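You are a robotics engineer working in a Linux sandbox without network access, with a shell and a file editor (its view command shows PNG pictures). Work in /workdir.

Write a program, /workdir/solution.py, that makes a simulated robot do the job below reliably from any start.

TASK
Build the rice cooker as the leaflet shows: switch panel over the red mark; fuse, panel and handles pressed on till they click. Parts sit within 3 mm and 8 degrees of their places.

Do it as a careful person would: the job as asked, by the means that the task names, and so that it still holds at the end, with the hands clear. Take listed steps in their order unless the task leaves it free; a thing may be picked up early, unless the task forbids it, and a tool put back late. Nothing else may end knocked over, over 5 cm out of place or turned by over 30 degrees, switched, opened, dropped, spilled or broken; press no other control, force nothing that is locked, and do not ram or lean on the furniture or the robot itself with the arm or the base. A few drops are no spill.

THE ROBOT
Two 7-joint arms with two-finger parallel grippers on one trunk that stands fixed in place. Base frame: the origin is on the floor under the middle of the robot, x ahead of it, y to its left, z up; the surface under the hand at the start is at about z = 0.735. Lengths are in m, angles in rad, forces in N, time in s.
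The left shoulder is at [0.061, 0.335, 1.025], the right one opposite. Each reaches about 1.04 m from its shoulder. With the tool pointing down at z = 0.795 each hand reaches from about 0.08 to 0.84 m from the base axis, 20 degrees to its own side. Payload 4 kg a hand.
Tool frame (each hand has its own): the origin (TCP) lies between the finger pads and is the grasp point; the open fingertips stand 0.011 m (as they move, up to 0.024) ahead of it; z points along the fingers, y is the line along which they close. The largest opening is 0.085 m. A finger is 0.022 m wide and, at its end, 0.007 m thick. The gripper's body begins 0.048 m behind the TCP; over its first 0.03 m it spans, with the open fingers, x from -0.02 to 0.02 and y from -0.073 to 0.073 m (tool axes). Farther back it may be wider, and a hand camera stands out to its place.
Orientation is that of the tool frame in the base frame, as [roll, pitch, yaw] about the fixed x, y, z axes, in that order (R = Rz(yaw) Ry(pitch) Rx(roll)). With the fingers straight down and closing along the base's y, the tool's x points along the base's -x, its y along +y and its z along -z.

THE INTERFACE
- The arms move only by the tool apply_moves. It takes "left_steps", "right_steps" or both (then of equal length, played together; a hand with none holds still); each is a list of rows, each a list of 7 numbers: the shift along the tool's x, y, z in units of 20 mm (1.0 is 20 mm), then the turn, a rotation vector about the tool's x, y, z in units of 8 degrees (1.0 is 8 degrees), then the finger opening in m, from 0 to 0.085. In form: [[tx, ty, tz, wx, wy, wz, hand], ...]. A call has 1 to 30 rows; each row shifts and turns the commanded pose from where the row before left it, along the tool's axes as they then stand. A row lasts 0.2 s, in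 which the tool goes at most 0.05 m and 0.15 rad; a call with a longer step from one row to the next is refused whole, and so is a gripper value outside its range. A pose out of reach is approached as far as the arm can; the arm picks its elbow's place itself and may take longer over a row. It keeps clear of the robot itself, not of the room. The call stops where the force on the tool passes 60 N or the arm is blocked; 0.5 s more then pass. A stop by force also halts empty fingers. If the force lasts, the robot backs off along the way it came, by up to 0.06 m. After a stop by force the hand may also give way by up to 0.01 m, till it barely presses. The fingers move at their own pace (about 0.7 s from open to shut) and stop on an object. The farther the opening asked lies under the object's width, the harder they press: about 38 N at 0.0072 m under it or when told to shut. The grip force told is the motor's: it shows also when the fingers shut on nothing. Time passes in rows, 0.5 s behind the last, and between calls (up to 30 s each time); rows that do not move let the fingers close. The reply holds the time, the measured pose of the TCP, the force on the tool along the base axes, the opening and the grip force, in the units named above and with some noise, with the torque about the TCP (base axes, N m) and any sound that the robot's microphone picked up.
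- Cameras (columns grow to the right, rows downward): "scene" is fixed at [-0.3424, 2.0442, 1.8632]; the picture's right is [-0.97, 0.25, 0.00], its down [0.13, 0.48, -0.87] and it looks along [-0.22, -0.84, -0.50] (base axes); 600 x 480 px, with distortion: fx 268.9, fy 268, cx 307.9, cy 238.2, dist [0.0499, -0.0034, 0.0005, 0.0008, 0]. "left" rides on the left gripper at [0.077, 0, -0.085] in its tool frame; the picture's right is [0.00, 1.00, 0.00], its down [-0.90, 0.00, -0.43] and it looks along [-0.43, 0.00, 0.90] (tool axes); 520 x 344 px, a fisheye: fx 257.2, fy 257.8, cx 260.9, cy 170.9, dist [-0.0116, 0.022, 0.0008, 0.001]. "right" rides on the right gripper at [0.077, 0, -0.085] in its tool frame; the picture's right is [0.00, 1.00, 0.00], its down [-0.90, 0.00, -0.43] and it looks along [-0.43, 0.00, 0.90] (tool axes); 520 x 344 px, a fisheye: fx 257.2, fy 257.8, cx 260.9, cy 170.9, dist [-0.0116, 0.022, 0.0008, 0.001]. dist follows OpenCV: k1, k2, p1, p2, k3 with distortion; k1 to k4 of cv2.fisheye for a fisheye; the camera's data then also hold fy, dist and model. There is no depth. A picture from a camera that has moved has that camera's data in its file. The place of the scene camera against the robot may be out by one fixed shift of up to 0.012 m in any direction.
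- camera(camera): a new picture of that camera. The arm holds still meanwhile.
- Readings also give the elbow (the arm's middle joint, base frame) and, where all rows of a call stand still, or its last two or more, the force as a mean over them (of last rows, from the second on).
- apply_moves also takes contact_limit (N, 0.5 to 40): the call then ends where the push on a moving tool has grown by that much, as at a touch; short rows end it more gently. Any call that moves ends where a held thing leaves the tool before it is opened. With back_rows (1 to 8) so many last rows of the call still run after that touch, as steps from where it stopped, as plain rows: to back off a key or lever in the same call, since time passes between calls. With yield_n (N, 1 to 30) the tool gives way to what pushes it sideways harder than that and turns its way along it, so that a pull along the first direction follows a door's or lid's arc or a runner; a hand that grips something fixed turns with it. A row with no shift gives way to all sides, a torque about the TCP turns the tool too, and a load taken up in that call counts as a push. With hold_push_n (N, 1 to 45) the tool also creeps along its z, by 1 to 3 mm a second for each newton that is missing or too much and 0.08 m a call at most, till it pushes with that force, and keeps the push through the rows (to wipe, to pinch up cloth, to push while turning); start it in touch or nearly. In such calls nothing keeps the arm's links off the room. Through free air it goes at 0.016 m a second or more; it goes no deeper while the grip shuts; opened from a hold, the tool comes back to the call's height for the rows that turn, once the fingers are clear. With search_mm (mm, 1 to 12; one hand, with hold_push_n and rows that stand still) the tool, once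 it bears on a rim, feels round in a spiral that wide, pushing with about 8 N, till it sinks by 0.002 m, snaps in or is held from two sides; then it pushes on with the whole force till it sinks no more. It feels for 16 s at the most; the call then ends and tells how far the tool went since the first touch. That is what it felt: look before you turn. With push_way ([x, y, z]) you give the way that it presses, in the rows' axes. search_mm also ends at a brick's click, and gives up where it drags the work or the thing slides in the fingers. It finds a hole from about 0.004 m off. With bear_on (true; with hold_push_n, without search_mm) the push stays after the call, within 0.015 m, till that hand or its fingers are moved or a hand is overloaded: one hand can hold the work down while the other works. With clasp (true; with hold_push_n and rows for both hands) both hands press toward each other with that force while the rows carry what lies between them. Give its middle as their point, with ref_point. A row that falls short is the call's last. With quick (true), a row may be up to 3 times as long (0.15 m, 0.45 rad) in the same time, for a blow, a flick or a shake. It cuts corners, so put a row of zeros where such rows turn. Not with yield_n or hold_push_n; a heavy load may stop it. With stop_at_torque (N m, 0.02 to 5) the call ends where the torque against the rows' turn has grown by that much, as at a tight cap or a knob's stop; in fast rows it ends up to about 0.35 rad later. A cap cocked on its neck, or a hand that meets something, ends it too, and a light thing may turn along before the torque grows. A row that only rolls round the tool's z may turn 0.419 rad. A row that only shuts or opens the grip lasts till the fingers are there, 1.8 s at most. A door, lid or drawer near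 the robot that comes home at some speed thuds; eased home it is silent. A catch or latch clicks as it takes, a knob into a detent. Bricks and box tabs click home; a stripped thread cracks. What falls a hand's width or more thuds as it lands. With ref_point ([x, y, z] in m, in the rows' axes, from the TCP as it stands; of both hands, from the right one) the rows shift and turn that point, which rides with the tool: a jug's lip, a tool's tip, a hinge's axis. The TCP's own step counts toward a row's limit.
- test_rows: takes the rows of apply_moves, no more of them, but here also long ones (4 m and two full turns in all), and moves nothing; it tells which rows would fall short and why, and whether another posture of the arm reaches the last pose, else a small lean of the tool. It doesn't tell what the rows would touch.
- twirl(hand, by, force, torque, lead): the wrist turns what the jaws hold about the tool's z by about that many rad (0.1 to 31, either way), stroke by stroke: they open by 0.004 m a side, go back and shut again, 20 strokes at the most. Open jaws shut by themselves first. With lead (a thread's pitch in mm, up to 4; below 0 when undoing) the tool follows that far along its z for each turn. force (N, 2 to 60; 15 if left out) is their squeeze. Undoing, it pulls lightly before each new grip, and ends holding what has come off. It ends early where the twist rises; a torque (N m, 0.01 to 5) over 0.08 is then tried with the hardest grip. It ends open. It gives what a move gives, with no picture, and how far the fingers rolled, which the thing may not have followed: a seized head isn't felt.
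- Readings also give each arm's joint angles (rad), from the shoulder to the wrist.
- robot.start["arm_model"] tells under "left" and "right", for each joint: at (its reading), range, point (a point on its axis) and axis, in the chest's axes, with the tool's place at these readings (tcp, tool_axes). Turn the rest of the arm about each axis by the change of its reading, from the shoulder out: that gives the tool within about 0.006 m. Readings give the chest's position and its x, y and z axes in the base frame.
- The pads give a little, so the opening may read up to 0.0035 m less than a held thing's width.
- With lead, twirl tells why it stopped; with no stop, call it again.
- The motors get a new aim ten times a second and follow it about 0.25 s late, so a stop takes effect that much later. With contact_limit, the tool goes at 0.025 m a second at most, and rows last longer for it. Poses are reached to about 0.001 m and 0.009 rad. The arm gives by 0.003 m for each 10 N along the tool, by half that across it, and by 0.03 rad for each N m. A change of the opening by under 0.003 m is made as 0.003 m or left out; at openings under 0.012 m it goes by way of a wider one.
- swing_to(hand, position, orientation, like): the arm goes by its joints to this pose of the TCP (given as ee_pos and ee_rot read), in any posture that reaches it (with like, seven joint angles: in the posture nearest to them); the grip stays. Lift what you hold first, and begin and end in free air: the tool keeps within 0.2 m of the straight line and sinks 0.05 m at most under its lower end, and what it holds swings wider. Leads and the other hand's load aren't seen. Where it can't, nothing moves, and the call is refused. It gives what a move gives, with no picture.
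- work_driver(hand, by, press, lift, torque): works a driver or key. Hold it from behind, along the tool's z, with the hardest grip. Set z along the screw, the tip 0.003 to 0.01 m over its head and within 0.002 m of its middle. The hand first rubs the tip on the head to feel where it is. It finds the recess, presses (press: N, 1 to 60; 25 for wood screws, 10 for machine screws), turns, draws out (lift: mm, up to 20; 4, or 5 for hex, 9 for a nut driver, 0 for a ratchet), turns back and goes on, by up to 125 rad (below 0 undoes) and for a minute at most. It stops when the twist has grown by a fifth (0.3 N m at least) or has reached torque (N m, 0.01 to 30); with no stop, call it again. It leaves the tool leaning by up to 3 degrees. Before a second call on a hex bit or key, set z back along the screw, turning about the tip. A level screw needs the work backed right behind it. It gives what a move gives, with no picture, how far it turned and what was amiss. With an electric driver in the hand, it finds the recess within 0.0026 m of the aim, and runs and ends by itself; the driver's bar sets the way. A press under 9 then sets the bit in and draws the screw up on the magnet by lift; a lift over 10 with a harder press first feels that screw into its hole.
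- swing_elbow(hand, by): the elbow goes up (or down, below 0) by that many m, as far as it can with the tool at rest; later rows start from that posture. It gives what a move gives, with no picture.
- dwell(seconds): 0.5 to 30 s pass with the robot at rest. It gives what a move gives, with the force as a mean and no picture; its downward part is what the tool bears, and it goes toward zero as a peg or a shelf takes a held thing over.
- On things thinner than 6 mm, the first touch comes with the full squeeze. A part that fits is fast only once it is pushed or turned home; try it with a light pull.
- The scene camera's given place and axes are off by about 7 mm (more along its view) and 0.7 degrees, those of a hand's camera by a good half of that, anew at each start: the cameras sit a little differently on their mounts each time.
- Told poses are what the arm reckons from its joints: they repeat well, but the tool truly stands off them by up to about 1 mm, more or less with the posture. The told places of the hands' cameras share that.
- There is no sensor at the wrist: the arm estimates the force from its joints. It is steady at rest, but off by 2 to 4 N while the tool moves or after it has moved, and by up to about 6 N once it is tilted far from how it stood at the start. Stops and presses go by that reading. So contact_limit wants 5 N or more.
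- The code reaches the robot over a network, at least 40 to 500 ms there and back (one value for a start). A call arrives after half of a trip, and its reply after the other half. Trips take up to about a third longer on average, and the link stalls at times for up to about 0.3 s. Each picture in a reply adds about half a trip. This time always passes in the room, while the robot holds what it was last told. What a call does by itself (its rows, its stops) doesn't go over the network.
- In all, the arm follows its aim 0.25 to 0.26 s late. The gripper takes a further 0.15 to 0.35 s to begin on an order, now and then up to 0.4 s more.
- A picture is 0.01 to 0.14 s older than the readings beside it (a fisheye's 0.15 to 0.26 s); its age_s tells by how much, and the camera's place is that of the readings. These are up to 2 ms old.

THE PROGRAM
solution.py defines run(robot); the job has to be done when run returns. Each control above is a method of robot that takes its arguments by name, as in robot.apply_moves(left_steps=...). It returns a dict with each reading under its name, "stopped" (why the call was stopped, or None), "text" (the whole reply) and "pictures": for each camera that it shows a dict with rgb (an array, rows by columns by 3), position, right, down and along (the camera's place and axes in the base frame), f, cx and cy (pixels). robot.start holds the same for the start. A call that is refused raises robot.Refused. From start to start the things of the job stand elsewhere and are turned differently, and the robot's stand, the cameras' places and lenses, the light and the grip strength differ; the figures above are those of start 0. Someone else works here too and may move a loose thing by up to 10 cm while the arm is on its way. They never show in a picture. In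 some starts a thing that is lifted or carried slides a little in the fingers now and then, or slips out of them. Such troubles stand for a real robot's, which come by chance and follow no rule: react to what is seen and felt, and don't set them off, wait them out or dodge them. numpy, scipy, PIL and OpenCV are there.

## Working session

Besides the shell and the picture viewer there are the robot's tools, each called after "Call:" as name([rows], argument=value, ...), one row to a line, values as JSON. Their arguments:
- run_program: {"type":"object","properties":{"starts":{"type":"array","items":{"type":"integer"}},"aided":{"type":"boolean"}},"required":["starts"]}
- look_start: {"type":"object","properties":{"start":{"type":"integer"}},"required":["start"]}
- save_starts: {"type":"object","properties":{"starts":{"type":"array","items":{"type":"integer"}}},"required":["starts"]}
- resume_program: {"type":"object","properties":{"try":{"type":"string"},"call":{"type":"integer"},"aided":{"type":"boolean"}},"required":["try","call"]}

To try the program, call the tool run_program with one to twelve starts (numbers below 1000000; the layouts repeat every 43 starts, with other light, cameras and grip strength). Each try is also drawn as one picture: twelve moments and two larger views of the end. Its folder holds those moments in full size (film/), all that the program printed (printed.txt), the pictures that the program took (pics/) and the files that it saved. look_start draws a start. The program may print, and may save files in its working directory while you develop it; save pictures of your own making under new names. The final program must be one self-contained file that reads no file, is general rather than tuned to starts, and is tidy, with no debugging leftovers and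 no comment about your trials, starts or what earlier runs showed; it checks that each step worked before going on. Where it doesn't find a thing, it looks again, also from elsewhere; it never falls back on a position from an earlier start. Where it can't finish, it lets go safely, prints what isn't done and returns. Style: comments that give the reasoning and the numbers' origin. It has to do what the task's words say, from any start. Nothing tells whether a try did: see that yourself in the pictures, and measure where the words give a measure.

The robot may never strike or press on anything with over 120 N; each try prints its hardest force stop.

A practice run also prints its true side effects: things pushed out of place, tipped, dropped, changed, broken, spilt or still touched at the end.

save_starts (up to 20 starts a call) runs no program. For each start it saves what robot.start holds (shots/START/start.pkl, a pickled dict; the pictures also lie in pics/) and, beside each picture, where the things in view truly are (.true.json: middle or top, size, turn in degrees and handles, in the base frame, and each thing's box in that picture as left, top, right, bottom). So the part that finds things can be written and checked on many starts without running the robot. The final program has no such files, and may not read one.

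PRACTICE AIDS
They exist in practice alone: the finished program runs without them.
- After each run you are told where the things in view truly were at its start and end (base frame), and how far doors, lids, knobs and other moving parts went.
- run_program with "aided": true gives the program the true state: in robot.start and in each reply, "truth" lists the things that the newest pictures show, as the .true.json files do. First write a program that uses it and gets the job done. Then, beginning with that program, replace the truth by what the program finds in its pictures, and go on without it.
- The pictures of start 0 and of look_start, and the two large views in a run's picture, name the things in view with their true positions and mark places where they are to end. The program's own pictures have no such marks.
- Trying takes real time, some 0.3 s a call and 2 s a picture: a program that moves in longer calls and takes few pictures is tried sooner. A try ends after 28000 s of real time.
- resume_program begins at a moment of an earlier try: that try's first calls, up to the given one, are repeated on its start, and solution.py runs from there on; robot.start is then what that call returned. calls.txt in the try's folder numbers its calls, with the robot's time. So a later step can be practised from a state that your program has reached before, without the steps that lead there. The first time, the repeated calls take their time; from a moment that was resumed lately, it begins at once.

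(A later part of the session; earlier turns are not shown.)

```bash
cd /workdir && cat src/p1_shapes.py
```

```text
# ---------------------------------------------------------------- shapes (built from millimetres)
# An edge sample is a row of seven numbers: a point, the tangent there, and a polarity:
# +1 where the inside of the outline is the brighter side, -1 the darker, 0 if it varies.

def line(start, end, polarity=0):
    start, end = np.array(start) * MM, np.array(end) * MM
    count = int(np.clip(np.linalg.norm(end - start) / (2 * MM), 3, 16))
    share = (np.arange(count)[:, None] + 1) / (count + 1)
    return np.c_[start + share * (end - start), np.tile([*unit(end - start), polarity], (count, 1))]


def circle(radius, z, at=(0, 0), polarity=0):
    count = int(np.clip(3 * radius, 12, 90))
    angle = np.arange(count) * 2 * np.pi / count
    cos, sin, one = np.cos(angle), np.sin(angle), np.ones(count)
    return np.c_[np.c_[at[0] + radius * cos, at[1] + radius * sin, z * one] * MM,
                 -sin, cos, 0 * one, polarity * one]


def rectangle(xs, ys, z, polarity=0):
    corners = [(xs[0], ys[0], z), (xs[1], ys[0], z), (xs[1], ys[1], z), (xs[0], ys[1], z)]
    return np.vstack([line(corners[i - 1], corners[i], polarity) for i in range(4)])


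def slab(low, high, eye, rays):
    """Where rays enter and leave the space between two values of each coordinate."""
    rays = np.where(np.abs(rays) < 1e-9, 1e-9, rays)
    first, second = (low - eye) / rays, (high - eye) / rays
    return np.minimum(first, second), np.maximum(first, second)


SKIN = 0.3 * MM     # rays meet a solid this far under its surface, so it does not hide its own edges


class Box:
    def __init__(self, xs, ys, zs):
        self.spans = [sorted(xs), sorted(ys), sorted(zs)]
        self.low, self.high = np.array(self.spans).T * MM

    def distance(self, points):
        out = np.maximum(self.low - points, points - self.high)
        return np.linalg.norm(np.maximum(out, 0), axis=1) + np.minimum(out.max(1), 0)

    def hit(self, eye, rays):
        """How far each ray goes before it meets the solid."""
        enter, leave = slab(self.low + SKIN, self.high - SKIN, eye, rays)
        enter, leave = enter.max(1), leave.min(1)
        return np.where((enter < leave) & (leave > 0), enter, np.inf)

    def top(self, polarity):
        xs, ys, zs = self.spans
        return rectangle(xs, ys, zs[1], polarity)

    def edges(self):
        xs, ys, zs = self.spans
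        return np.vstack([rectangle(xs, ys, z) for z in zs]
                         + [line((x, y, zs[0]), (x, y, zs[1])) for x in xs for y in ys])


class Tube:
    """An upright cylinder, with a bore or without."""

    def __init__(self, radius, zs, bore=0, at=(0, 0)):
        self.sizes = radius, zs, at
        self.radius, self.bore, self.at = radius * MM, bore * MM, np.array(at) * MM
        self.low = np.r_[self.at - self.radius, zs[0] * MM]
        self.high = np.r_[self.at + self.radius, zs[1] * MM]

    def distance(self, points):
        radius = np.linalg.norm(points[:, :2] - self.at, axis=1)
        across = np.maximum(radius - self.radius, self.bore - radius if self.bore else -1)
        along = np.maximum(self.low[2] - points[:, 2], points[:, 2] - self.high[2])
        return (np.hypot(np.maximum(across, 0), np.maximum(along, 0))
                + np.minimum(np.maximum(across, along), 0))

    def _within(self, radius, eye, rays):
        offset = eye[:2] - self.at
        square = (rays[:, :2] ** 2).sum(1) + 1e-12
        middle = -rays[:, :2] @ offset / square
        rest = middle ** 2 - (offset @ offset - radius ** 2) / square
        half = np.where(rest > 0, np.sqrt(np.abs(rest)), -np.inf)
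        return middle - half, middle + half

    def hit(self, eye, rays):
        enter, leave = slab(self.low[2] + SKIN, self.high[2] - SKIN, eye[2], rays[:, 2])
        near, far = self._within(self.radius - SKIN, eye, rays)
        enter, leave = np.maximum(enter, near), np.minimum(leave, far)
        if self.bore:
            near, far = self._within(self.bore + SKIN, eye, rays)
            enter = np.where((near < enter) & (enter < far), far, enter)
        return np.where((enter < leave) & (leave > 0), enter, np.inf)

    def edges(self):
        radius, zs, at = self.sizes
        return np.vstack([circle(radius, z, at) for z in zs])

    def flanks(self, eye):
        """The two straight lines of its outline, seen from the eye."""
        radius, zs, at = self.sizes
        offset = eye[:2] - self.at
        heading = np.arctan2(offset[1], offset[0])
        spread = np.arccos(min(1, self.radius / np.linalg.norm(offset)))
        feet = [np.add(at, polar(radius, (heading + side * spread) / DEG)) for side in (-1, 1)]
        return np.vstack([line((*foot, zs[0]), (*foot, zs[1])) for foot in feet])


Pinch = namedtuple("Pinch", "point direction width cost")
Mark = namedtuple("Mark", "normal light dark channel contrast size")


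class Kind:
    """A sort of part, upright, with the origin in the middle of its underside.

    solids:  what the hand must keep clear of, and what hides other things
    edges:   what the cameras see of it; flanked are the tubes whose sides show as well
    alike:   the turns that leave it the same; a round part has them in steps of 15 degrees
    pinches: where the fingers may close
    bite:    how far under its top the fingertips may reach, in mm
    rests:   the ways it can lie on the bench besides upright
    spare:   how much wider than the part the fingers come down, in mm
    release: how far they open to let it go, in mm
    marks:   what tells apart the faces that its outline leaves alike
    """

    def __init__(self, name, solids, edges, colour, folds, pinches=(), bite=0, spare=12, release=6,
                 flanked=(), flips=False, rests=(), marks=()):
        self.name, self.solids, self.colour = name, solids, colour
        self.flanked, self.marks = flanked, marks
        self.edges = np.vstack(edges)
        self.low = np.min([solid.low for solid in solids], axis=0)
        self.high = np.max([solid.high for solid in solids], axis=0)
        self.middle = np.r_[0, 0, self.high[2] / 2]
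        self.folds, self.round, self.rests = folds, folds == ROUND, [np.eye(3), *rests]
        self.alike = [spin(2 * np.pi * i / folds) for i in range(folds)]
        if flips:
            over = frame(2 * self.middle, turn(np.pi * X))
            self.alike += [pose @ over for pose in self.alike]
        self.pinches, self.bite, self.spare, self.release = pinches, bite * MM, spare * MM, release * MM
        self.skin = np.vstack([solid.edges()[::2, :3] for solid in solids])
        self.reach = np.linalg.norm(self.skin - self.middle, axis=1).max()
        cloud = np.random.default_rng(0).uniform(self.low, self.high, (3000, 3))
        self.core = cloud[self.distance(cloud) < -0.5 * MM][:80]

    def distance(self, points):
        return np.min([solid.distance(points) for solid in self.solids], axis=0)


ROUND = 24
RED, GREEN = 0, 1
ON_SIDE, ON_END = turn(np.pi / 2 * X), turn(np.pi / 2 * Y)
HEADINGS = range(0, 360, 15)
PIN_CIRCLE = [polar(42, angle) for angle in (90, 210, 330)]
SOCKET = polar(44, 30)
THERMOSTAT = polar(44, 150)
FRONT_BLADE, FRONT_LEDGE = 91.8, 6      # radius of the blade, height of the ledge under it
SIDE_BLADE, SIDE_LEDGE = 95, 68


def pinch(x, y, degrees, width, cost=0):
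    return Pinch(np.array([x, y, 0]) * MM, np.array([*polar(1, degrees), 0]), width * MM, cost)


def across(width):
    """Pinches through the axis of a round part."""
    return [pinch(0, 0, angle, width) for angle in HEADINGS if angle < 180]


def on_wall(inner, outer):
    """Pinches with one finger on either side of a ring."""
    return [pinch(*polar((inner + outer) / 2, angle), angle, outer - inner) for angle in HEADINGS]


def under_flange(wall, flange, overhang, width, lean):
    """Pinches on a flanged rim. Upright pads would touch the flange alone, and the pot would
    swing about it; so they lean until the outer fingertip props the wall below."""
    pinches = []
    for angle in HEADINGS:
        out = np.array([*polar(1, angle), 0])
        direction = np.cos(lean * DEG) * out - np.sin(lean * DEG) * Z
        tip = wall * out + (flange - overhang / np.tan(lean * DEG)) * Z - width / 2 * direction
        pinches.append(Pinch(tip * MM, direction, width * MM, 0))
    return pinches


def patch(xs, ys, zs):
    return np.array(list(itertools.product(xs, ys, zs))) * MM


def block(name, length, width, height, colour, folds, **more):
    """Pinches through the middle, and 5 mm off it to keep the fingers farther from something.
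    The edges are rounded, so they show 0.3 mm within the box."""
    box = Box((-length / 2, length / 2), (-width / 2, width / 2), (0, height))
    seen = Box(*np.add(box.spans, (0.3, -0.3)))
    pinches = [Pinch((height / 2 * Z + offset) * MM, axis, size * MM, 0.3 * offset.any())
               for axis, size in ((X, length), (Y, width), (Z, height))
               for offset in (0 * X, *(5 * np.eye(3)), *(-5 * np.eye(3))) if offset @ axis == 0]
    return Kind(name, [box], [seen.edges()], colour, folds, pinches, **more)


# All sizes were triangulated from close pictures of the parts.
# The base's red mark, the shell's front ledge and the switch arm's bar point along -y.
SOCKET_BOX = Box((SOCKET[0] - 16.4, SOCKET[0] + 16.4), (SOCKET[1] - 9.4, SOCKET[1] + 9.4), (8, 14))
BASE = Kind(
    "base",
    [Tube(81, (0, 8)), Tube(81, (8, 16), 72), Tube(76.5, (16, 26), 72), Tube(4.8, (8, 26)),
     Tube(8, (8, 18.7), at=THERMOSTAT), *[Tube(3, (8, 18), at=pin) for pin in PIN_CIRCLE],
     SOCKET_BOX,
     Box((-9.5, -5.5), (-62, -50), (8, 18)), Box((5.5, 9.5), (-62, -50), (8, 18))],
    [circle(72.1, 25.9, polarity=-1), circle(72, 8.8, polarity=1), circle(81, 15.9),
     circle(3.6, 26, polarity=1), circle(8, 18.7, THERMOSTAT, 1),
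     *[circle(2.2, 18, pin, 1) for pin in PIN_CIRCLE], SOCKET_BOX.top(1)],
    "dark", 1)
POST_TUBE = Tube(7.6, (0, 22), 3.3)
POST = Kind("ceramic post", [POST_TUBE], [POST_TUBE.edges(), circle(3.4, 20.7)], "pale", ROUND,
            across(15.2), bite=15, flanked=[POST_TUBE], flips=True, rests=[ON_SIDE])
LETTERS = patch(range(-10, 11), (-1.5, 0, 1.5), [16])
FUSE = block("thermal fuse", 26, 12, 16, "orange", 2, bite=8, rests=[ON_SIDE, ON_END],
             marks=[Mark(Z, LETTERS, LETTERS, RED, 0.17, 3 * MM)])
LEVER = Kind(
    "switch arm", [Tube(11, (0, 8), 5.5), Box((-4.5, 4.5), (-67, -9), (0, 8))],
    [circle(11, 8), circle(6.3, 8, polarity=-1), line((-4.5, -12, 8), (-4.5, -67, 8)),
     line((4.5, -67, 8), (4.5, -12, 8)), line((-4.5, -67, 8), (4.5, -67, 8))],
    "pale", 1, [pinch(0, -28, 0, 9), pinch(0, -42, 0, 9, 1), pinch(0, -55, 0, 9, 2),
                *[pinch(0, 0, angle, 22, 2.5) for angle in (0, 15, -15)]], bite=6)
SPRING_TUBE = Tube(8, (0, 12), 6)
SPRING = Kind("sensor spring", [SPRING_TUBE], [circle(8.05, z, polarity=1) for z in (1, 11.3)],
              "gold", ROUND, across(16), bite=9, flanked=[SPRING_TUBE], flips=True, rests=[ON_SIDE])
# A flat pad, 22 mm wide, meets the plate's bore 8.3 mm from its middle.
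PLATE = Kind(
    "heating plate", [Tube(60, (11, 19), 13.8), *[Tube(3, (0, 11), at=pin) for pin in PIN_CIRCLE]],
    [circle(60.2, 19.3), circle(60, 11), circle(13.8, 18.3), *[circle(4.2, 19, pin) for pin in PIN_CIRCLE]],
    "pale", 3, on_wall(8.3, 60), bite=9, spare=8)
SENSOR_TUBE = Tube(12.4, (0, 16))
DOT = Mark(Z, patch((-6, 6), (-6, 6), [16]), patch((-1, 1), (-1, 1), [16]), GREEN, 0.3, 7 * MM)
DOT_AREA = patch(range(-4, 5, 2), range(-4, 5, 2), [16])
SENSOR = Kind("pot sensor", [SENSOR_TUBE], [SENSOR_TUBE.edges(), circle(3.8, 16, polarity=-1)], "pale", ROUND,
              across(24.8), bite=9, flanked=[SENSOR_TUBE], rests=[ON_SIDE], marks=[DOT])
SHELL_TUBE = Tube(81, (0, 100), 77)
LEDGES = [Box((-20.5, 20.5), (-100, -80), (0, FRONT_LEDGE)),
          *[Box((80 * s, 102 * s), (-15.3, 15.3), (SIDE_LEDGE - 4, SIDE_LEDGE)) for s in (-1, 1)]]
BLADES = [Box((-10, 10), (-FRONT_BLADE - 2, -FRONT_BLADE + 2), (FRONT_LEDGE, 20.6)),
          *[Box((SIDE_BLADE * s - 2.2, SIDE_BLADE * s + 2.2), (-10, 10), (SIDE_LEDGE, 78.6)) for s in (-1, 1)]]
SHELL = Kind(
    "shell", [SHELL_TUBE, *LEDGES, *BLADES],
    [circle(81, 100, polarity=1), circle(77, 99.7, polarity=-1), circle(81, 0), circle(77, 1),
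     *[box.top(-1) for box in LEDGES], *[box.top(1) for box in BLADES]],
    "pale", 1, on_wall(76.2, 81), bite=20, spare=20, flanked=[SHELL_TUBE])
LAMPS = Mark(-Y, patch((-12, -10, 10, 12), [-8], (46, 48)), patch((-19, -2, 2, 19), [-8], (46, 48)), GREEN, 0.4, 8 * MM)
SLOT = Mark(-Z, patch((-19, -17, 17, 19), (-1, 1), [0]), patch((-7, -3, 3, 7), (-1, 1), [0]), RED, 0.3, 8 * MM)
PANEL = block("switch panel", 46, 16, 56, "red", 1, bite=20, rests=[ON_SIDE, ON_END], marks=[LAMPS, SLOT])
HANDLE = block("side handle", 46, 22, 17, "dark", 2, bite=11, rests=[ON_SIDE, ON_END], marks=[SLOT])
POT_TUBE = Tube(71.8, (7, 88), 68.7)
POT = Kind(
    "inner pot", [POT_TUBE, Tube(77, (86, 89.4), 70), Tube(69, (0, 10))],
    [circle(76.8, 89.4, polarity=1), circle(68.8, 88, polarity=-1), circle(72, 8), circle(68.9, 9.9)],
    "dark", ROUND, under_flange(71.8, 86, 4.3, 8.4, 25), spare=24, release=11, flanked=[POT_TUBE])
KNOB_TUBE = Tube(15, (31, 42))
LID = Kind(
    "lid", [Tube(66, (0, 8)), Tube(78, (8, 10.6)), Tube(55, (10, 17)), Tube(30, (17, 22)),
            Tube(7, (22, 31)), KNOB_TUBE],
    [circle(78, 10.2), circle(15.2, 42)], "pale", ROUND, across(30), bite=12, spare=16,
    flanked=[KNOB_TUBE])

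COUNTS = {SHELL: 1, BASE: 1, POT: 1, LID: 1, PLATE: 1,
          PANEL: 1, FUSE: 1, LEVER: 1, HANDLE: 2, SENSOR: 1, SPRING: 1, POST: 3}
LARGE = [SHELL, BASE, POT, LID, PLATE]
# Where the shut fingers push the parts that have play in their seats: the radius of the face (a
# wall from inside, the knob from outside) and a height so low that the part slides and does not tip.
SHOVES = {SHELL: (77 * MM, 68 * MM), POT: (68.7 * MM, 57 * MM), LID: (-15 * MM, 32 * MM)}
FLOORS = {BASE: 8 * MM, PLATE: 19 * MM}       # level faces on which a dropped part may come to lie


def obstacle(name, solid):
    return Kind(name, [solid], [solid.edges()], None, 1)


# The furniture keeps its place around the middle of the blue mat (x ahead, y to the left).
MAT_HALF = np.array([185, 350]) * MM
WALL = obstacle("wall", Box((-700, 700), (-500, -385), (-100, 900)))
NEXT_PLACE = obstacle("next workplace", Box((-200, 400), (375, 1000), (0, 70)))
LEAFLET = obstacle("leaflet", Box((0, 60), (-215, 215), (0, 340)))
LEAFLET_ON_MAT = frame((178 * MM, 0, 0), turn(37 * DEG * Y))
IDLE_HAND = obstacle("other hand", Tube(105, (-30, 400)))
# The bright brims of pot and lid are easily taken for the shell's rim in their shadow,
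# so they count as hiding what lies within 5 mm of them.
BRIMS = {POT: obstacle("brim", Tube(82, (88, 89), 73)), LID: obstacle("brim", Tube(82, (9, 10), 73))}


class Thing:
    """A part or a piece of furniture. Once it is mounted, it goes along with its host."""

    def __init__(self, kind, pose):
        self.kind, self.host, self.step = kind, None, None
        self.pose = pose
        self.faces_known = not kind.marks

    @property
    def pose(self):
        return self.host.pose @ self._pose if self.host else self._pose

    @pose.setter
    def pose(self, pose):
        self._pose = inverse(self.host.pose) @ pose if self.host else pose

    @property
    def middle(self):
        return carry(self.pose, self.kind.middle)

    def distance(self, points):
        return self.kind.distance(carry(inverse(self.pose), points))

    def hit(self, eye, rays):
        eye, rays = carry(inverse(self.pose), eye), rays @ self.pose[:3, :3]
        enter, leave = slab(self.kind.low, self.kind.high, eye, rays)
        near, length = enter.max(1) < leave.min(1), np.full(len(rays), np.inf)
        if near.any():
            length[near] = np.min([solid.hit(eye, rays[near]) for solid in self.kind.solids], axis=0)
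        return length


def resting(kind, x, y, heading, rest=np.eye(3), floor=BENCH_Z):
    """The pose of a part that rests at the height of the floor, with its middle over x, y."""
    axes = turn(heading * Z) @ rest
    middle = axes @ kind.middle
    return frame((x - middle[0], y - middle[1], floor - (kind.skin @ axes[2]).min()), axes)


# ---------------------------------------------------------------- the gripper

CAMERA = np.array([0.077, 0, -0.085])         # in the tool frame, as the task gives them
CAMERA_AXES = np.array([[0, 1, 0], [-0.9026, 0, -0.4305], [-0.4305, 0, 0.9026]]).T
WRIST = 0.31                                  # from the tool point back to the wrist's middle
PAD = 11 * MM                                 # half a finger's width


def tip_ahead(opening):
    """How far the fingertips stand ahead of the tool point: they swing on 57.5 mm links,
    from 11 mm when open to 24 mm when shut."""
    return np.sqrt(0.0575 ** 2 - (opening / 2 - 0.0055) ** 2) - 0.033


def pad_edges(side):
    """The edges of one open finger's pad that the hand's own camera sees."""
    return np.vstack([line((-10.6, 42.6 * side, -24), (-10.6, 42.6 * side, 6), side),
                      line((-8, 42.6 * side, 9.9), (8, 42.6 * side, 9.9), side),
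                      line((11, 44 * side, -26), (11, 44 * side, 6), -side),
                      line((11, 49.2 * side, -26), (11, 49.2 * side, -3), side),
                      line((11, 44 * side, 6.5), (11, 49 * side, 6.5), side),
                      line((11, 44 * side, -27.2), (11, 49 * side, -27.2), side)])


PADS = Kind("pads", [Box((-8, 8), (45 * side, 48 * side), (-24, 5)) for side in (-1, 1)],
            [pad_edges(side) for side in (-1, 1)], None, 1)


@cache
def hand_balls(opening):
    """Balls (x, y, z, radius) that cover the hand, measured in pictures of one hand by the other.
    The fingers are bare points; all the rest is made some 4 mm too large."""
    half, tip = opening / 2 / MM, tip_ahead(opening) / MM
    balls = [(x, side * (half + y), tip - back, 0)
             for side in (-1, 1) for x in (-11, -4, 4, 11)
             for back, thick in ((0, 7), (5, 9), (11, 11), (18, 13), (26, 14), (36, 15))
             for y in (0, thick)]
    for side, x in itertools.product((-1, 1), (-9, 9)):
        balls += [(x, side * (half + y), tip - 50, 12) for y in (8, 24)]
        balls += [(x, side * y, z, 14) for y, z in ((half / 2 + 42, -58), (60, -80), (30, -60))]
    balls += [(x, y, -60, 13) for x in (-9, 9) for y in (-12, 12)]
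    balls += [(0, 0, -85, 30), (-43, -10, -92, 18), (-43, 10, -92, 18), (-43, 0, -108, 22),
              (82, 0, -98, 27), (55, 0, -115, 18), (60, -25, -148, 29), (60, 25, -148, 29)]
    balls += [(0, 0, z, 44) for z in (-125, -160, -195)]
    balls += [(0, 0, z, 56) for z in (-235, -275, -310)]
    return np.array(balls) * MM


def hand_screens(opening):
    """Boxes that hide from the hand's camera what the fingers and their links hide."""
    half, tip = opening / 2 / MM, tip_ahead(opening) / MM
    boxes = [Box((-21, 21), (-78, 78), (-100, tip - 52))]
    for side in (-1, 1):
        boxes += [Box((-12.5, 12.5), (side * half, side * (half + 15)), (tip - 40, tip + 1.5)),
                  Box((-21, 21), (side * (half - 3), side * (half + 36)), (-60, tip - 36))]
    return boxes
```

```bash
cd /workdir && cat src/p2_vision.py
```

```text
# ---------------------------------------------------------------- pictures

def sample(image, pixels, mode=cv2.INTER_LINEAR):
    return cv2.remap(image, pixels.astype(np.float32), None, mode, borderMode=cv2.BORDER_REPLICATE)


class Eye:
    """What is learnt about one hand's camera: how it really sits, and its colour cast."""

    def __init__(self):
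        self.error = np.zeros(6)      # shift and turn, in the camera's own axes
        self.gain = np.ones(3)


class Shot:
    """One fisheye picture of a hand camera."""

    def __init__(self, picture, eye, opening):
        self.picture, self.eye, self.rgb, self.lens = picture, eye, picture["rgb"], picture["dist"]
        self.focal = np.array([picture["f"], picture["fy"]])
        self.centre = np.array([picture["cx"], picture["cy"]])
        axes = np.array([picture["right"], picture["down"], picture["along"]]).T
        self.told = frame(picture["position"], Rotation.from_matrix(axes).as_matrix())
        self.tool = self.told @ inverse(frame(CAMERA, CAMERA_AXES))
        self.screens = [] if opening is None else hand_screens(opening)

    def imagined_at(self, tool, opening):
        """The same camera at another pose of the tool, to tell what would be in sight there."""
        shot = copy.copy(self)
        shot.tool, shot.told, shot.screens = tool, tool @ frame(CAMERA, CAMERA_AXES), hand_screens(opening)
        return shot

    @property
    def pose(self):
        return self.told @ frame(self.eye.error[:3], turn(self.eye.error[3:]))

    @property
    def place(self):
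        return self.pose[:3, 3]

    @cached_property
    def _light(self):
        """The square root evens out the contrast of edges in light and in shadow."""
        return cv2.GaussianBlur(np.sqrt(self.rgb.astype(np.float32) / 255 + 0.01), (0, 0), 0.6)

    @cached_property
    def _yellow(self):
        """The spring's coils glitter all over; only its hue shows where it ends."""
        _, green, blue = cv2.split(cv2.GaussianBlur(np.float32(self.rgb * self.eye.gain + 10), (0, 0), 0.6))
        return np.dstack([0.3 * np.clip(np.log(green / blue), 0.05, 0.6)] * 3)

    def tones(self, kind):
        """The picture in which to look for the edges of this kind of part."""
        return self._yellow if kind.colour == "gold" else self._light

    def _stretch(self, angle):
        return 1 + sum(k * angle ** (2 * i + 2) for i, k in enumerate(self.lens))

    def project(self, points):
        local = carry(inverse(self.pose), points)
        off_axis = np.hypot(local[..., 0], local[..., 1]) + 1e-12
        angle = np.minimum(np.arctan2(off_axis, local[..., 2]), 1.6)
        return self.centre + self.focal * local[..., :2] * (angle * self._stretch(angle) / off_axis)[..., None]

    def rays(self, pixels):
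        flat = (pixels - self.centre) / self.focal
        angle = stretched = np.linalg.norm(flat, axis=-1)
        for _ in range(4):
            angle = stretched / self._stretch(angle)
        local = np.concatenate([unit(flat) * np.sin(angle)[..., None], np.cos(angle)[..., None]], -1)
        return local @ self.pose[:3, :3].T

    def covers(self, pixels):
        """The picture's corners are black from 1.05 focal lengths on."""
        size = np.array(self.rgb.shape[1::-1])
        return (np.all((pixels > 4) & (pixels < size - 5), axis=-1)
                & (np.linalg.norm((pixels - self.centre) / self.focal, axis=-1) < 1.02))

    def free_run(self, rays, things):
        """How far the rays go before they meet the hand or one of the things."""
        eye, local = carry(inverse(self.tool), self.place), rays @ self.tool[:3, :3]
        return np.min([box.hit(eye, local) for box in self.screens]
                      + [thing.hit(self.place, rays) for thing in things], axis=0)

    def open_view(self, things):
        """A mask of the picture: 1 where neither the hand nor one of the things is in the way."""
        shape = self.rgb.shape[1::-1]
        grid = np.stack(np.meshgrid(*[np.arange(1.5, size, 4) for size in shape]), -1)
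        pixels = grid.reshape(-1, 2)
        free = self.covers(pixels) & np.isinf(self.free_run(self.rays(pixels), things))
        return cv2.resize(free.reshape(grid.shape[:2]).astype(np.float32), shape)

    def shows(self, points, things):
        length = np.linalg.norm(points - self.place, axis=1)
        return (self.covers(self.project(points))
                & (self.free_run(unit(points - self.place), things) > length - 0.5 * MM))

    def edges_of(self, thing, others):
        """The thing's edge samples that should be in sight, in its own frame."""
        eye = carry(inverse(thing.pose), self.place)
        edges = np.vstack([thing.kind.edges] + [tube.flanks(eye) for tube in thing.kind.flanked])
        return edges[self.shows(carry(thing.pose, edges[:, :3]), [thing, *others])]

    def outline(self, pose, edges):
        """Pixels of the edge samples, and their normals (inward) in the picture."""
        pixels = self.project(carry(pose, edges[:, :3]))
        along = unit(self.project(carry(pose, edges[:, :3] + 0.1 * MM * edges[:, 3:6])) - pixels)
        return pixels, np.c_[along[:, 1], -along[:, 0]]

    def colour_at(self, points):
        return sample(self.rgb, self.project(points)[None])[0] * self.eye.gain


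# ---------------------------------------------------------------- fitting a part's pose to its edges

FAINT = 0.025       # a step in tone over one pixel that stands clear of the cameras' grain

# The task gives about 4 mm, more along the view, and 0.4 degrees for a hand camera's mount.
MOUNT_DOUBT = np.r_[3 * MM, 3 * MM, 5 * MM, [0.4 * DEG] * 3]

Fit = namedtuple("Fit", "share count")    # the share of the visible edge samples that were found
CONVINCING, CERTAIN = 0.4, 0.6            # a bare mat shows 0.1, a part in full light 0.8
PLENTY = 50                               # fewer samples than this may fit by chance
CLOSE = (5, 4, 3, 2, 1.5)                 # search widths in pixels for a close picture


def edge_strength(steps, polarity):
    """The strength of steps in tone (last axis: colours), nil where they go the wrong way."""
    wrong = polarity * steps.sum(-1) < 0
    return np.where(wrong, 0, np.linalg.norm(steps, axis=-1))


def snap(tones, pixels, normals, polarity, reach):
    """The strongest edge within reach of each pixel along its normal: offset and strength."""
    offsets = np.arange(-reach - 0.75, reach + 0.76, 0.25)
    path = pixels[:, None] + offsets[:, None] * normals[:, None]
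    sideways = 0.7 * normals[:, None, ::-1] * (1, -1)
    profile = sum(sample(tones, path + k * sideways, cv2.INTER_CUBIC) for k in (-1, 0, 1)) / 3
    strength = edge_strength(profile[:, 4:] - profile[:, :-4], polarity[:, None])
    before, at, after = strength[:, :-2], strength[:, 1:-1], strength[:, 2:]
    offsets = offsets[3:-3]
    # Only true peaks count, and of two alike the nearer one.
    rank = np.where((at >= before) & (at > after), at, 0) * np.exp(-0.5 * (offsets / reach) ** 2)
    best = np.arange(len(pixels)), rank.argmax(1)
    bend = before[best] - 2 * at[best] + after[best] - 1e-9
    shift = np.clip(0.5 * (before[best] - after[best]) / bend, -1, 1)
    return offsets[best[1]] + 0.25 * shift, np.where(rank[best] > 0, at[best], 0)


def with_riders(things, others):
    """The things and what is mounted on them, each with all that may hide it. The edges of
    what is mounted on a thing count as its own."""
    return [(thing, [other for other in things + others if other is not thing])
            for thing in things + [other for other in others if other.host in things]]


def sweep(thing, shots, others, spans, axes=np.eye(3), pivot=None):
    """Move the thing to the best of a grid of poses. spans: {degree of freedom: values}."""
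    start, pivot = thing.pose, thing.middle if pivot is None else pivot
    steps = np.zeros((np.prod([len(values) for values in spans.values()]), 6))
    steps[:, list(spans)] = list(itertools.product(*spans.values()))
    score = np.zeros(len(steps))
    turns, group = np.unique(steps[:, 3:], axis=0, return_inverse=True)
    for shot in shots:
        smooth = cv2.GaussianBlur(shot.tones(thing.kind), (0, 0), 0.7)
        slopes = [cv2.Sobel(smooth, -1, 1 - i, i, scale=1 / 8) for i in range(2)]
        for index, (part, screens) in itertools.product(range(len(turns)), with_riders([thing], others)):
            thing.pose = nudged(start, np.r_[0, 0, 0, turns[index]], axes, pivot)
            edges, members = shot.edges_of(part, screens), group.ravel() == index
            if len(edges):
                _, normals = shot.outline(part.pose, edges)
                pixels = shot.project(carry(part.pose, edges[:, :3]) + (steps[members, :3] @ axes.T)[:, None])
                slope = sum(sample(slopes[i], pixels) * normals[:, i, None] for i in range(2))
                strength = edge_strength(slope, edges[:, 6])
                # A blank surface scores about 0.25, and so must an edge that is out of sight.
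                score[members] += (strength / (strength + FAINT) - 0.25).sum(1)
    thing.pose = nudged(start, steps[score.argmax()], axes, pivot)


def refine(things, shots, others, doubt, axes=np.eye(3), reaches=(3, 2, 1.5, 1.5), pads=()):
    """Least-squares fit of the things' poses to the edges near their outlines.

    doubt: how far off each of the six degrees of freedom (in these axes) may be; 0 holds it.
    pads: pictures of the open fingers; the mounts of these cameras are then fitted as well."""
    pairs = [(shot, thing, screens) for shot in shots for thing, screens in with_riders(things, others)]
    pairs += [(shot, Thing(PADS, shot.tool), []) for shot in pads]
    eyes = [shot.eye for shot in pads]
    starts, errors = [(thing.pose, thing.middle) for thing in things], [eye.error for eye in eyes]
    scale = np.array([doubt] * len(things) + [MOUNT_DOUBT] * len(eyes), float)
    free = np.nonzero(scale)

    def adopt(values):
        steps = np.zeros(scale.shape)
        steps[free] = values * scale[free]
        for thing, (start, pivot), step in zip(things, starts, steps):
            thing.pose = nudged(start, step, axes, pivot)
        for eye, error, step in zip(eyes, errors, steps[len(things):]):
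            eye.error = error + step

    def misses():
        return np.concatenate([((shot.project(carry(thing.pose, points)) - found) * normals).sum(1)
                               for shot, thing, points, found, normals in matches])

    values = np.zeros(len(free[0]))
    for reach in reaches:
        matches, strengths, worths = [], [], []
        for shot, thing, screens in pairs:
            edges = shot.edges_of(thing, screens)
            if len(edges):
                pixels, normals = shot.outline(thing.pose, edges)
                offset, strength = snap(shot.tones(thing.kind), pixels, normals, edges[:, 6], reach)
                matches.append((shot, thing, edges[:, :3], pixels + offset[:, None] * normals, normals))
                strengths.append(strength)
                # The pads alone are free of the arm's error of up to 1 mm, which a whole picture shares.
                worths.append(np.full(len(edges), 100 if thing.kind is PADS else 1))
        if not matches:
            return Fit(0, 0)
        strength, miss, slopes = np.concatenate(strengths), misses(), []
        for probe in np.eye(len(values)) * 1e-3:
            adopt(values + probe)
            slopes.append((misses() - miss) / 1e-3)
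        slopes, change = np.reshape(slopes, (len(values), len(miss))).T, np.zeros(len(values))
        for _ in range(5):
            # Neighbouring samples err together, so each counts as good to one pixel only.
            weight = np.concatenate(worths) * strength ** 2 / (strength ** 2 + (2 * FAINT) ** 2)
            weight = weight / (1 + ((miss + slopes @ change) / (reach / 3)) ** 2)
            change = -np.linalg.solve(slopes.T * weight @ slopes + np.eye(len(values)),
                                      slopes.T @ (weight * miss) + values)
        values = values + change
        adopt(values)
    return Fit(np.mean((np.abs(misses()) < 1.1) & (strength > FAINT)), len(strength))


def settle(thing, shots, others, shift=6 * MM, swing=6 * DEG):
    """Fit a thing that rests on something level and is within shift and swing of its pose."""
    kind = thing.kind
    upright_round = kind.round and abs(thing.pose[2, 2]) > 0.9
    slides = np.linspace(-shift, shift, 2 * int(np.ceil(shift / (1.2 * MM))) + 1)
    swings = np.linspace(-swing, swing, 2 * int(np.ceil(swing * kind.reach / (2.5 * MM))) + 1)
    sweep(thing, shots, others, {0: slides, 1: slides, 5: [0] if upright_round else swings})
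    return refine([thing], shots, others, (3 * MM, 3 * MM, 0, 0, 0, 0 if upright_round else 5 * DEG))


def refit(thing, shots, others, doubt, spans, axes=np.eye(3), pivot=None):
    """Fit a thing from its pose, and in case it has slid, from the best of a grid of poses
    (see sweep). That second fit counts only if it is clearly the better one."""
    start = thing.pose
    near, near_pose = refine([thing], shots, others, doubt, axes, CLOSE), thing.pose
    thing.pose = start
    sweep(thing, shots, others, spans, axes, pivot)
    wide = refine([thing], shots, others, doubt, axes, CLOSE)
    # Two standard errors of a share are one over the root of the count at the most.
    if wide.count > PLENTY and wide.share > max(near.share + wide.count ** -0.5, CERTAIN):
        return wide
    thing.pose = near_pose
    return near
```

```bash
cd /workdir && cat src/p2b_find.py
```

```text
# ---------------------------------------------------------------- finding things

class Area:
    """A grid of level places, for pictures redrawn as if from straight above."""

    def __init__(self, low, high, cell):
        self.cell = cell
        self.places = np.stack(np.meshgrid(*map(np.arange, low, high, (cell, cell))), -1)

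    def pixels(self, shot, z):
        """Where the shot shows each place at that height (worked out coarsely, then spread)."""
        shape = self.places.shape[1::-1]
        coarse = cv2.resize(self.places, (shape[0] // 3, shape[1] // 3))
        return cv2.resize(shot.project(np.dstack([coarse, np.full(coarse.shape[:2], z)])), shape)


MAT_COLOUR = np.array([98, 122, 140])         # every camera's colours are scaled to show it so


def find_mat(shots):
    """The pose of the blue mat, or None; the cameras' colour casts are set by it."""
    area = Area((0.1, -0.9), (1.1, 0.7), 5 * MM)
    votes, colours = np.zeros(area.places.shape[:2], np.float32), {shot.eye: [] for shot in shots}
    for shot in shots:
        pixels = area.pixels(shot, BENCH_Z)
        rgb = sample(cv2.GaussianBlur(shot.rgb, (0, 0), 1), pixels)
        red, green, blue = np.moveaxis(np.log(rgb + 4.0), -1, 0)
        seen = (sample(shot.open_view([]), pixels) > 0.5) & (rgb[..., 1] > 70)
        if not seen.any():
            return None
        # Whatever the cast, the mat is the bluest large thing; wood is 0.6 less blue in the log.
        blueness = blue - red - np.percentile((blue - red)[seen], 95)
        mat = seen & (blueness > -0.13)
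        votes += mat.astype(float) - (seen & (blueness < -0.5))
        colours[shot.eye].append(rgb[mat])
    for eye, seen in colours.items():
        eye.gain = MAT_COLOUR / np.median(np.vstack(seen), axis=0)
    best, pose = 0.25, None                   # a quarter of the mat must have been seen
    offsets = np.stack(np.meshgrid(*[np.arange(-80, 81) * area.cell] * 2), -1)
    for heading in np.arange(-20, 21) * DEG:
        inside = np.all(np.abs(offsets @ turn(heading * Z)[:2, :2]) < MAT_HALF, axis=-1)
        score = cv2.filter2D(votes, -1, np.float32(inside / inside.sum()), borderType=cv2.BORDER_CONSTANT)
        if score.max() > best:
            place = area.places[np.unravel_index(score.argmax(), score.shape)]
            best, pose = score.max(), frame((*place, BENCH_Z), turn(heading * Z))
    return pose


def is_colour(name, rgb):
    """The bounds are wide around what the parts show; glare washes the red out to pink."""
    red, green, blue = rgb + 4
    grey = 0.75 < red / green < 1.35 and 0.8 < green / blue < 1.3
    return {"dark": grey and green < 125, "pale": grey and green > 85, "gold": green > 1.1 * blue,
            "red": red > 1.25 * green < 1.5 * blue, "orange": red > 1.1 * green > 1.3 * blue}[name]


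def has_colour(thing, shots, others):
    """Whether a third of the pictures show the thing's colour; the rest may look into glare."""
    points, votes = carry(thing.pose, thing.kind.core), []
    for shot in shots:
        shown = shot.shows(points, others)
        if shown.mean() > 0.3:
            votes.append(is_colour(thing.kind.colour, np.median(shot.colour_at(points[shown]), axis=0)))
    return 3 * sum(votes) >= max(len(votes), 1)


def only_look_alike(thing, shots, others):
    """The plate's empty bore has the outline of a sensor in its seat, and so has a sensor that
    is upside down; but neither has the red dot, which fills 0.35 of the area looked at."""
    points = carry(thing.pose, DOT_AREA)
    return thing.kind is SENSOR and not any(
        np.mean([is_colour("red", rgb) for rgb in shot.colour_at(points)]) > 0.15
        for shot in shots if shot.shows(points, others).all())


def borne_out(thing, fit, shots, others):
    """A fair fit needs the right colour as well. A good one does not: glare can bleach a part."""
    return fit.share > CERTAIN or fit.share > CONVINCING and has_colour(thing, shots, others)


def edge_field(kind, area, shots, masks, z):
    """The edges that lie at this height, as vectors of twice their direction, so that light
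    and dark sides count alike. Edges at other heights do not line up between the pictures."""
    total, weight = 0, 0.7
    for shot, mask in zip(shots, masks):
        pixels = area.pixels(shot, z)
        tones = sample(shot.tones(kind), pixels)
        dx, dy = (cv2.Sobel(tones, -1, 1 - i, i, scale=1 / 8) for i in range(2))
        field = np.dstack([cv2.transform(part, np.ones((1, 3))) for part in (dx * dx - dy * dy, 2 * dx * dy)])
        field /= (cv2.magnitude(*cv2.split(field)) + FAINT ** 2)[..., None]
        # A picture counts less from 0.3 m on, where its pixels grow larger than the grid's.
        square = ((area.places - shot.place[:2]) ** 2).sum(-1) + (shot.place[2] - z) ** 2
        seen = np.float32(sample(mask, pixels) * np.minimum(1, 0.3 ** 2 / square))[..., None]
        total, weight = total + field * seen, weight + seen
    return cv2.GaussianBlur(total / weight, (0, 0), 0.8)


def likely_places(kind, rest, area, floor, shots, masks):
    """Scores and poses in the area at which the part's upper outline matches the edges best."""
    model, above = Thing(kind, resting(kind, 0, 0, 0, rest, floor)), np.array([0, 0, 100.0])
    upright = rest[2, 2] > 0.9
    edges = np.vstack([kind.edges] + [tube.flanks(100 * rest[2]) for tube in kind.flanked if not upright])
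    points, tangents = carry(model.pose, edges[:, :3]), edges[:, 3:6] @ rest.T
    upper = model.hit(above, unit(points - above)) > np.linalg.norm(points - above, axis=1) - MM
    levels = np.round(points[:, 2] / MM).astype(int)
    level = max(set(levels[upper]), key=lambda value: (levels[upper] == value).sum() + value / 5)
    chosen = upper & (np.abs(levels - level) < 2)
    field = edge_field(kind, area, shots, masks, level * MM)
    # The large parts have round outlines; their heading is looked for afterwards.
    circular = kind in LARGE or (kind.round and upright)
    headings = [0] if circular else np.arange(0, (2 if kind is LEVER else 1) * np.pi, 3 * MM / kind.reach)
    half, scores = int(kind.reach / area.cell) + 2, []
    for heading in headings:
        axes = turn(heading * Z)
        column, row = np.round(points[chosen] @ axes[:2].T / area.cell).astype(int).T + half
        doubled = 2 * np.arctan2(*(tangents[chosen] @ axes[1::-1].T).T) + np.pi
        stencil = np.zeros((2 * half + 1, 2 * half + 1, 2), np.float32)
        np.add.at(stencil, (row, column), np.c_[np.cos(doubled), np.sin(doubled)] / len(row))
        scores.append(sum(cv2.filter2D(field[..., i], -1, stencil[..., i], borderType=cv2.BORDER_CONSTANT)
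                          for i in range(2)))
    score, best = np.max(scores, axis=0), np.argmax(scores, axis=0)
    peaks = np.argwhere((score == cv2.dilate(score, np.ones((11, 11)))) & (score > 0.12))
    return [(score[peak], resting(kind, *area.places[peak], headings[best[peak]], rest, floor))
            for peak in map(tuple, peaks)]


def collide(thing, other):
    """Whether two parts would take up the same room. Large ones do not stand in one another."""
    if thing.kind in LARGE and other.kind in LARGE:
        return np.linalg.norm((thing.middle - other.middle)[:2]) < 0.1
    return other.kind in COUNTS and any(b.distance(carry(a.pose, a.kind.core)).min() < -MM
                                        for a, b in ((thing, other), (other, thing)))


def candidates(kind, count, corners, floor, shots, others):
    """The likeliest things of this kind that the pictures show on a level floor between two
    corners, clear of the others: so many for each way that it can rest."""
    area = Area(*corners, (2.5 if kind in LARGE else 1.5) * MM)
    masks = [shot.open_view(others if floor == BENCH_Z else []) for shot in shots]
    for rest in kind.rests:
        places = likely_places(kind, rest, area, floor, shots, masks)
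        things = (Thing(kind, pose) for _, pose in sorted(places, key=lambda place: -place[0])[:60])
        yield from itertools.islice((thing for thing in things if has_colour(thing, shots, others)
                                     and not any(collide(thing, other) for other in others)), count)


def nearest(shots, thing, count):
    """The pictures that show the thing best."""
    points = carry(thing.pose, thing.kind.core)
    return sorted(shots, key=lambda shot: -shot.shows(points, []).mean()
                  / np.linalg.norm(shot.place - thing.middle) ** 2)[:count]


def find_heading(thing, shots, others):
    if not thing.kind.round:
        sweep(thing, nearest(shots, thing, 4), others,
              {5: np.arange(0, 2 * np.pi / thing.kind.folds, 3 * DEG)}, thing.pose[:3, :3])


def fit_found(thing, shots, others, dropped):
    """Fit a candidate, and return the share of its edges that show. A dropped one may have come
    to lean on something; the smallest parts are too stubby for that."""
    shots = nearest(shots, thing, 5)
    if thing.kind in LARGE:
        find_heading(thing, shots, others)
    level, level_pose = settle(thing, shots, others, 5 * MM, 12 * DEG), thing.pose
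    if dropped and thing.kind.reach > 20 * MM:
        reaches = [reach for reach in (16, 12, 8, 6, 4, 3, 2) if reach < thing.kind.reach / (3 * MM)]
        refine([thing], shots, others, [thing.kind.reach / 4] * 3 + [20 * DEG] * 3, reaches=reaches)
        if thing.kind in LARGE:
            find_heading(thing, shots, others)
        aslant = refine([thing], shots, others, [3 * MM] * 3 + [5 * DEG] * 3)
        # So free a fit finds some edges anywhere, so it has to be far better, and above the bench.
        if (aslant.share > max(level.share, CERTAIN) + 0.1 and aslant.count > PLENTY
                and carry(thing.pose, thing.kind.skin)[:, 2].min() > BENCH_Z - 3 * MM):
            return aslant.share
    thing.pose = level_pose
    return level.share * min(level.count / (2.5 * PLENTY), 1)     # one picture alone may deceive


ON_BENCH = np.array([4 * MM, 4 * MM, 0, 0, 0, 5 * DEG])


def find_pads(eye, shots):
    """The open fingers are all that stays in place from one picture to the next. Where they
    show tells roughly how the camera is shifted. Returns the picture of them alone."""
    own = [shot for shot in shots if shot.eye is eye]
    shot = Shot({**own[0].picture, "rgb": np.mean([shot.rgb for shot in own], axis=0)}, eye, None)
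    pads, axes = Thing(PADS, shot.tool), shot.told[:3, :3]
    across, along = np.arange(-12, 12.1, 0.75) * MM, np.arange(-16, 17, 2) * MM
    sweep(pads, [shot], [], {0: across, 1: across, 2: along}, axes)
    eye.error = eye.error + np.r_[(shot.tool - pads.pose)[:3, 3] @ axes, 0, 0, 0]
    return shot


def calibrate(things, shots, others, pads):
    """Fit the large parts and the cameras' mounts together. The pictures face different ways,
    so a mount's error cannot hide in the parts' places; the pads tell its shift from its turn."""
    for reaches in ((5, 4, 3), (3, 2, 1.5, 1.5)):
        for thing in things:
            find_heading(thing, shots, [other for other in things + others if other is not thing])
        fit = refine(things, shots, others, ON_BENCH, reaches=reaches, pads=pads)
    return fit


def mark_pixels(mark, pose, shot, others):
    """How many pixels the mark takes up in the picture; 0 if it is hidden or nearly edge-on."""
    points = carry(pose, np.vstack([mark.light, mark.dark]))
    toward = shot.place - points.mean(0)
    facing = unit(toward) @ pose[:3, :3] @ mark.normal
    if facing < 0.4 or not shot.shows(points, others).all():
        return 0
    return facing * mark.size * shot.focal[0] / np.linalg.norm(toward)


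def read_faces(thing, sightings, others):
    """A block's outline is the same after a half turn about any axis. Of these poses the thing
    takes the one that its marks bear out best. Returns its lead over the next different one.
    Each sighting is a picture and the middle of the block as that picture shows it."""
    kind, ranked = thing.kind, []
    for axis in (0 * X, X, Y, Z):
        turned, score = thing.pose @ nudged(np.eye(4), np.r_[0, 0, 0, np.pi * axis], np.eye(3), kind.middle), 0
        for mark, (shot, middle) in itertools.product(kind.marks, sightings):
            pose = frame(middle - thing.middle) @ turned
            pixels = mark_pixels(mark, pose, shot, others)
            if pixels > 2:
                light, dark = (shot.colour_at(carry(pose, points))[:, mark.channel] + 4
                               for points in (mark.light, mark.dark))
                contrast = np.log(np.percentile(light, 75) / np.percentile(dark, 25))
                print("    mark", axis, mark.normal, round(pixels, 1), round(contrast, 2))  #dev
                score += min(pixels - 2, 2) * np.clip(2 * contrast / mark.contrast - 2, -1, 1)
        ranked.append((score, turned))
    ranked.sort(key=lambda entry: -entry[0])
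    best, thing.pose = ranked[0]
    return best - next(score for score, pose in ranked
                       if min(apart(pose, thing.pose @ alike)[1] for alike in kind.alike) > 1)
```

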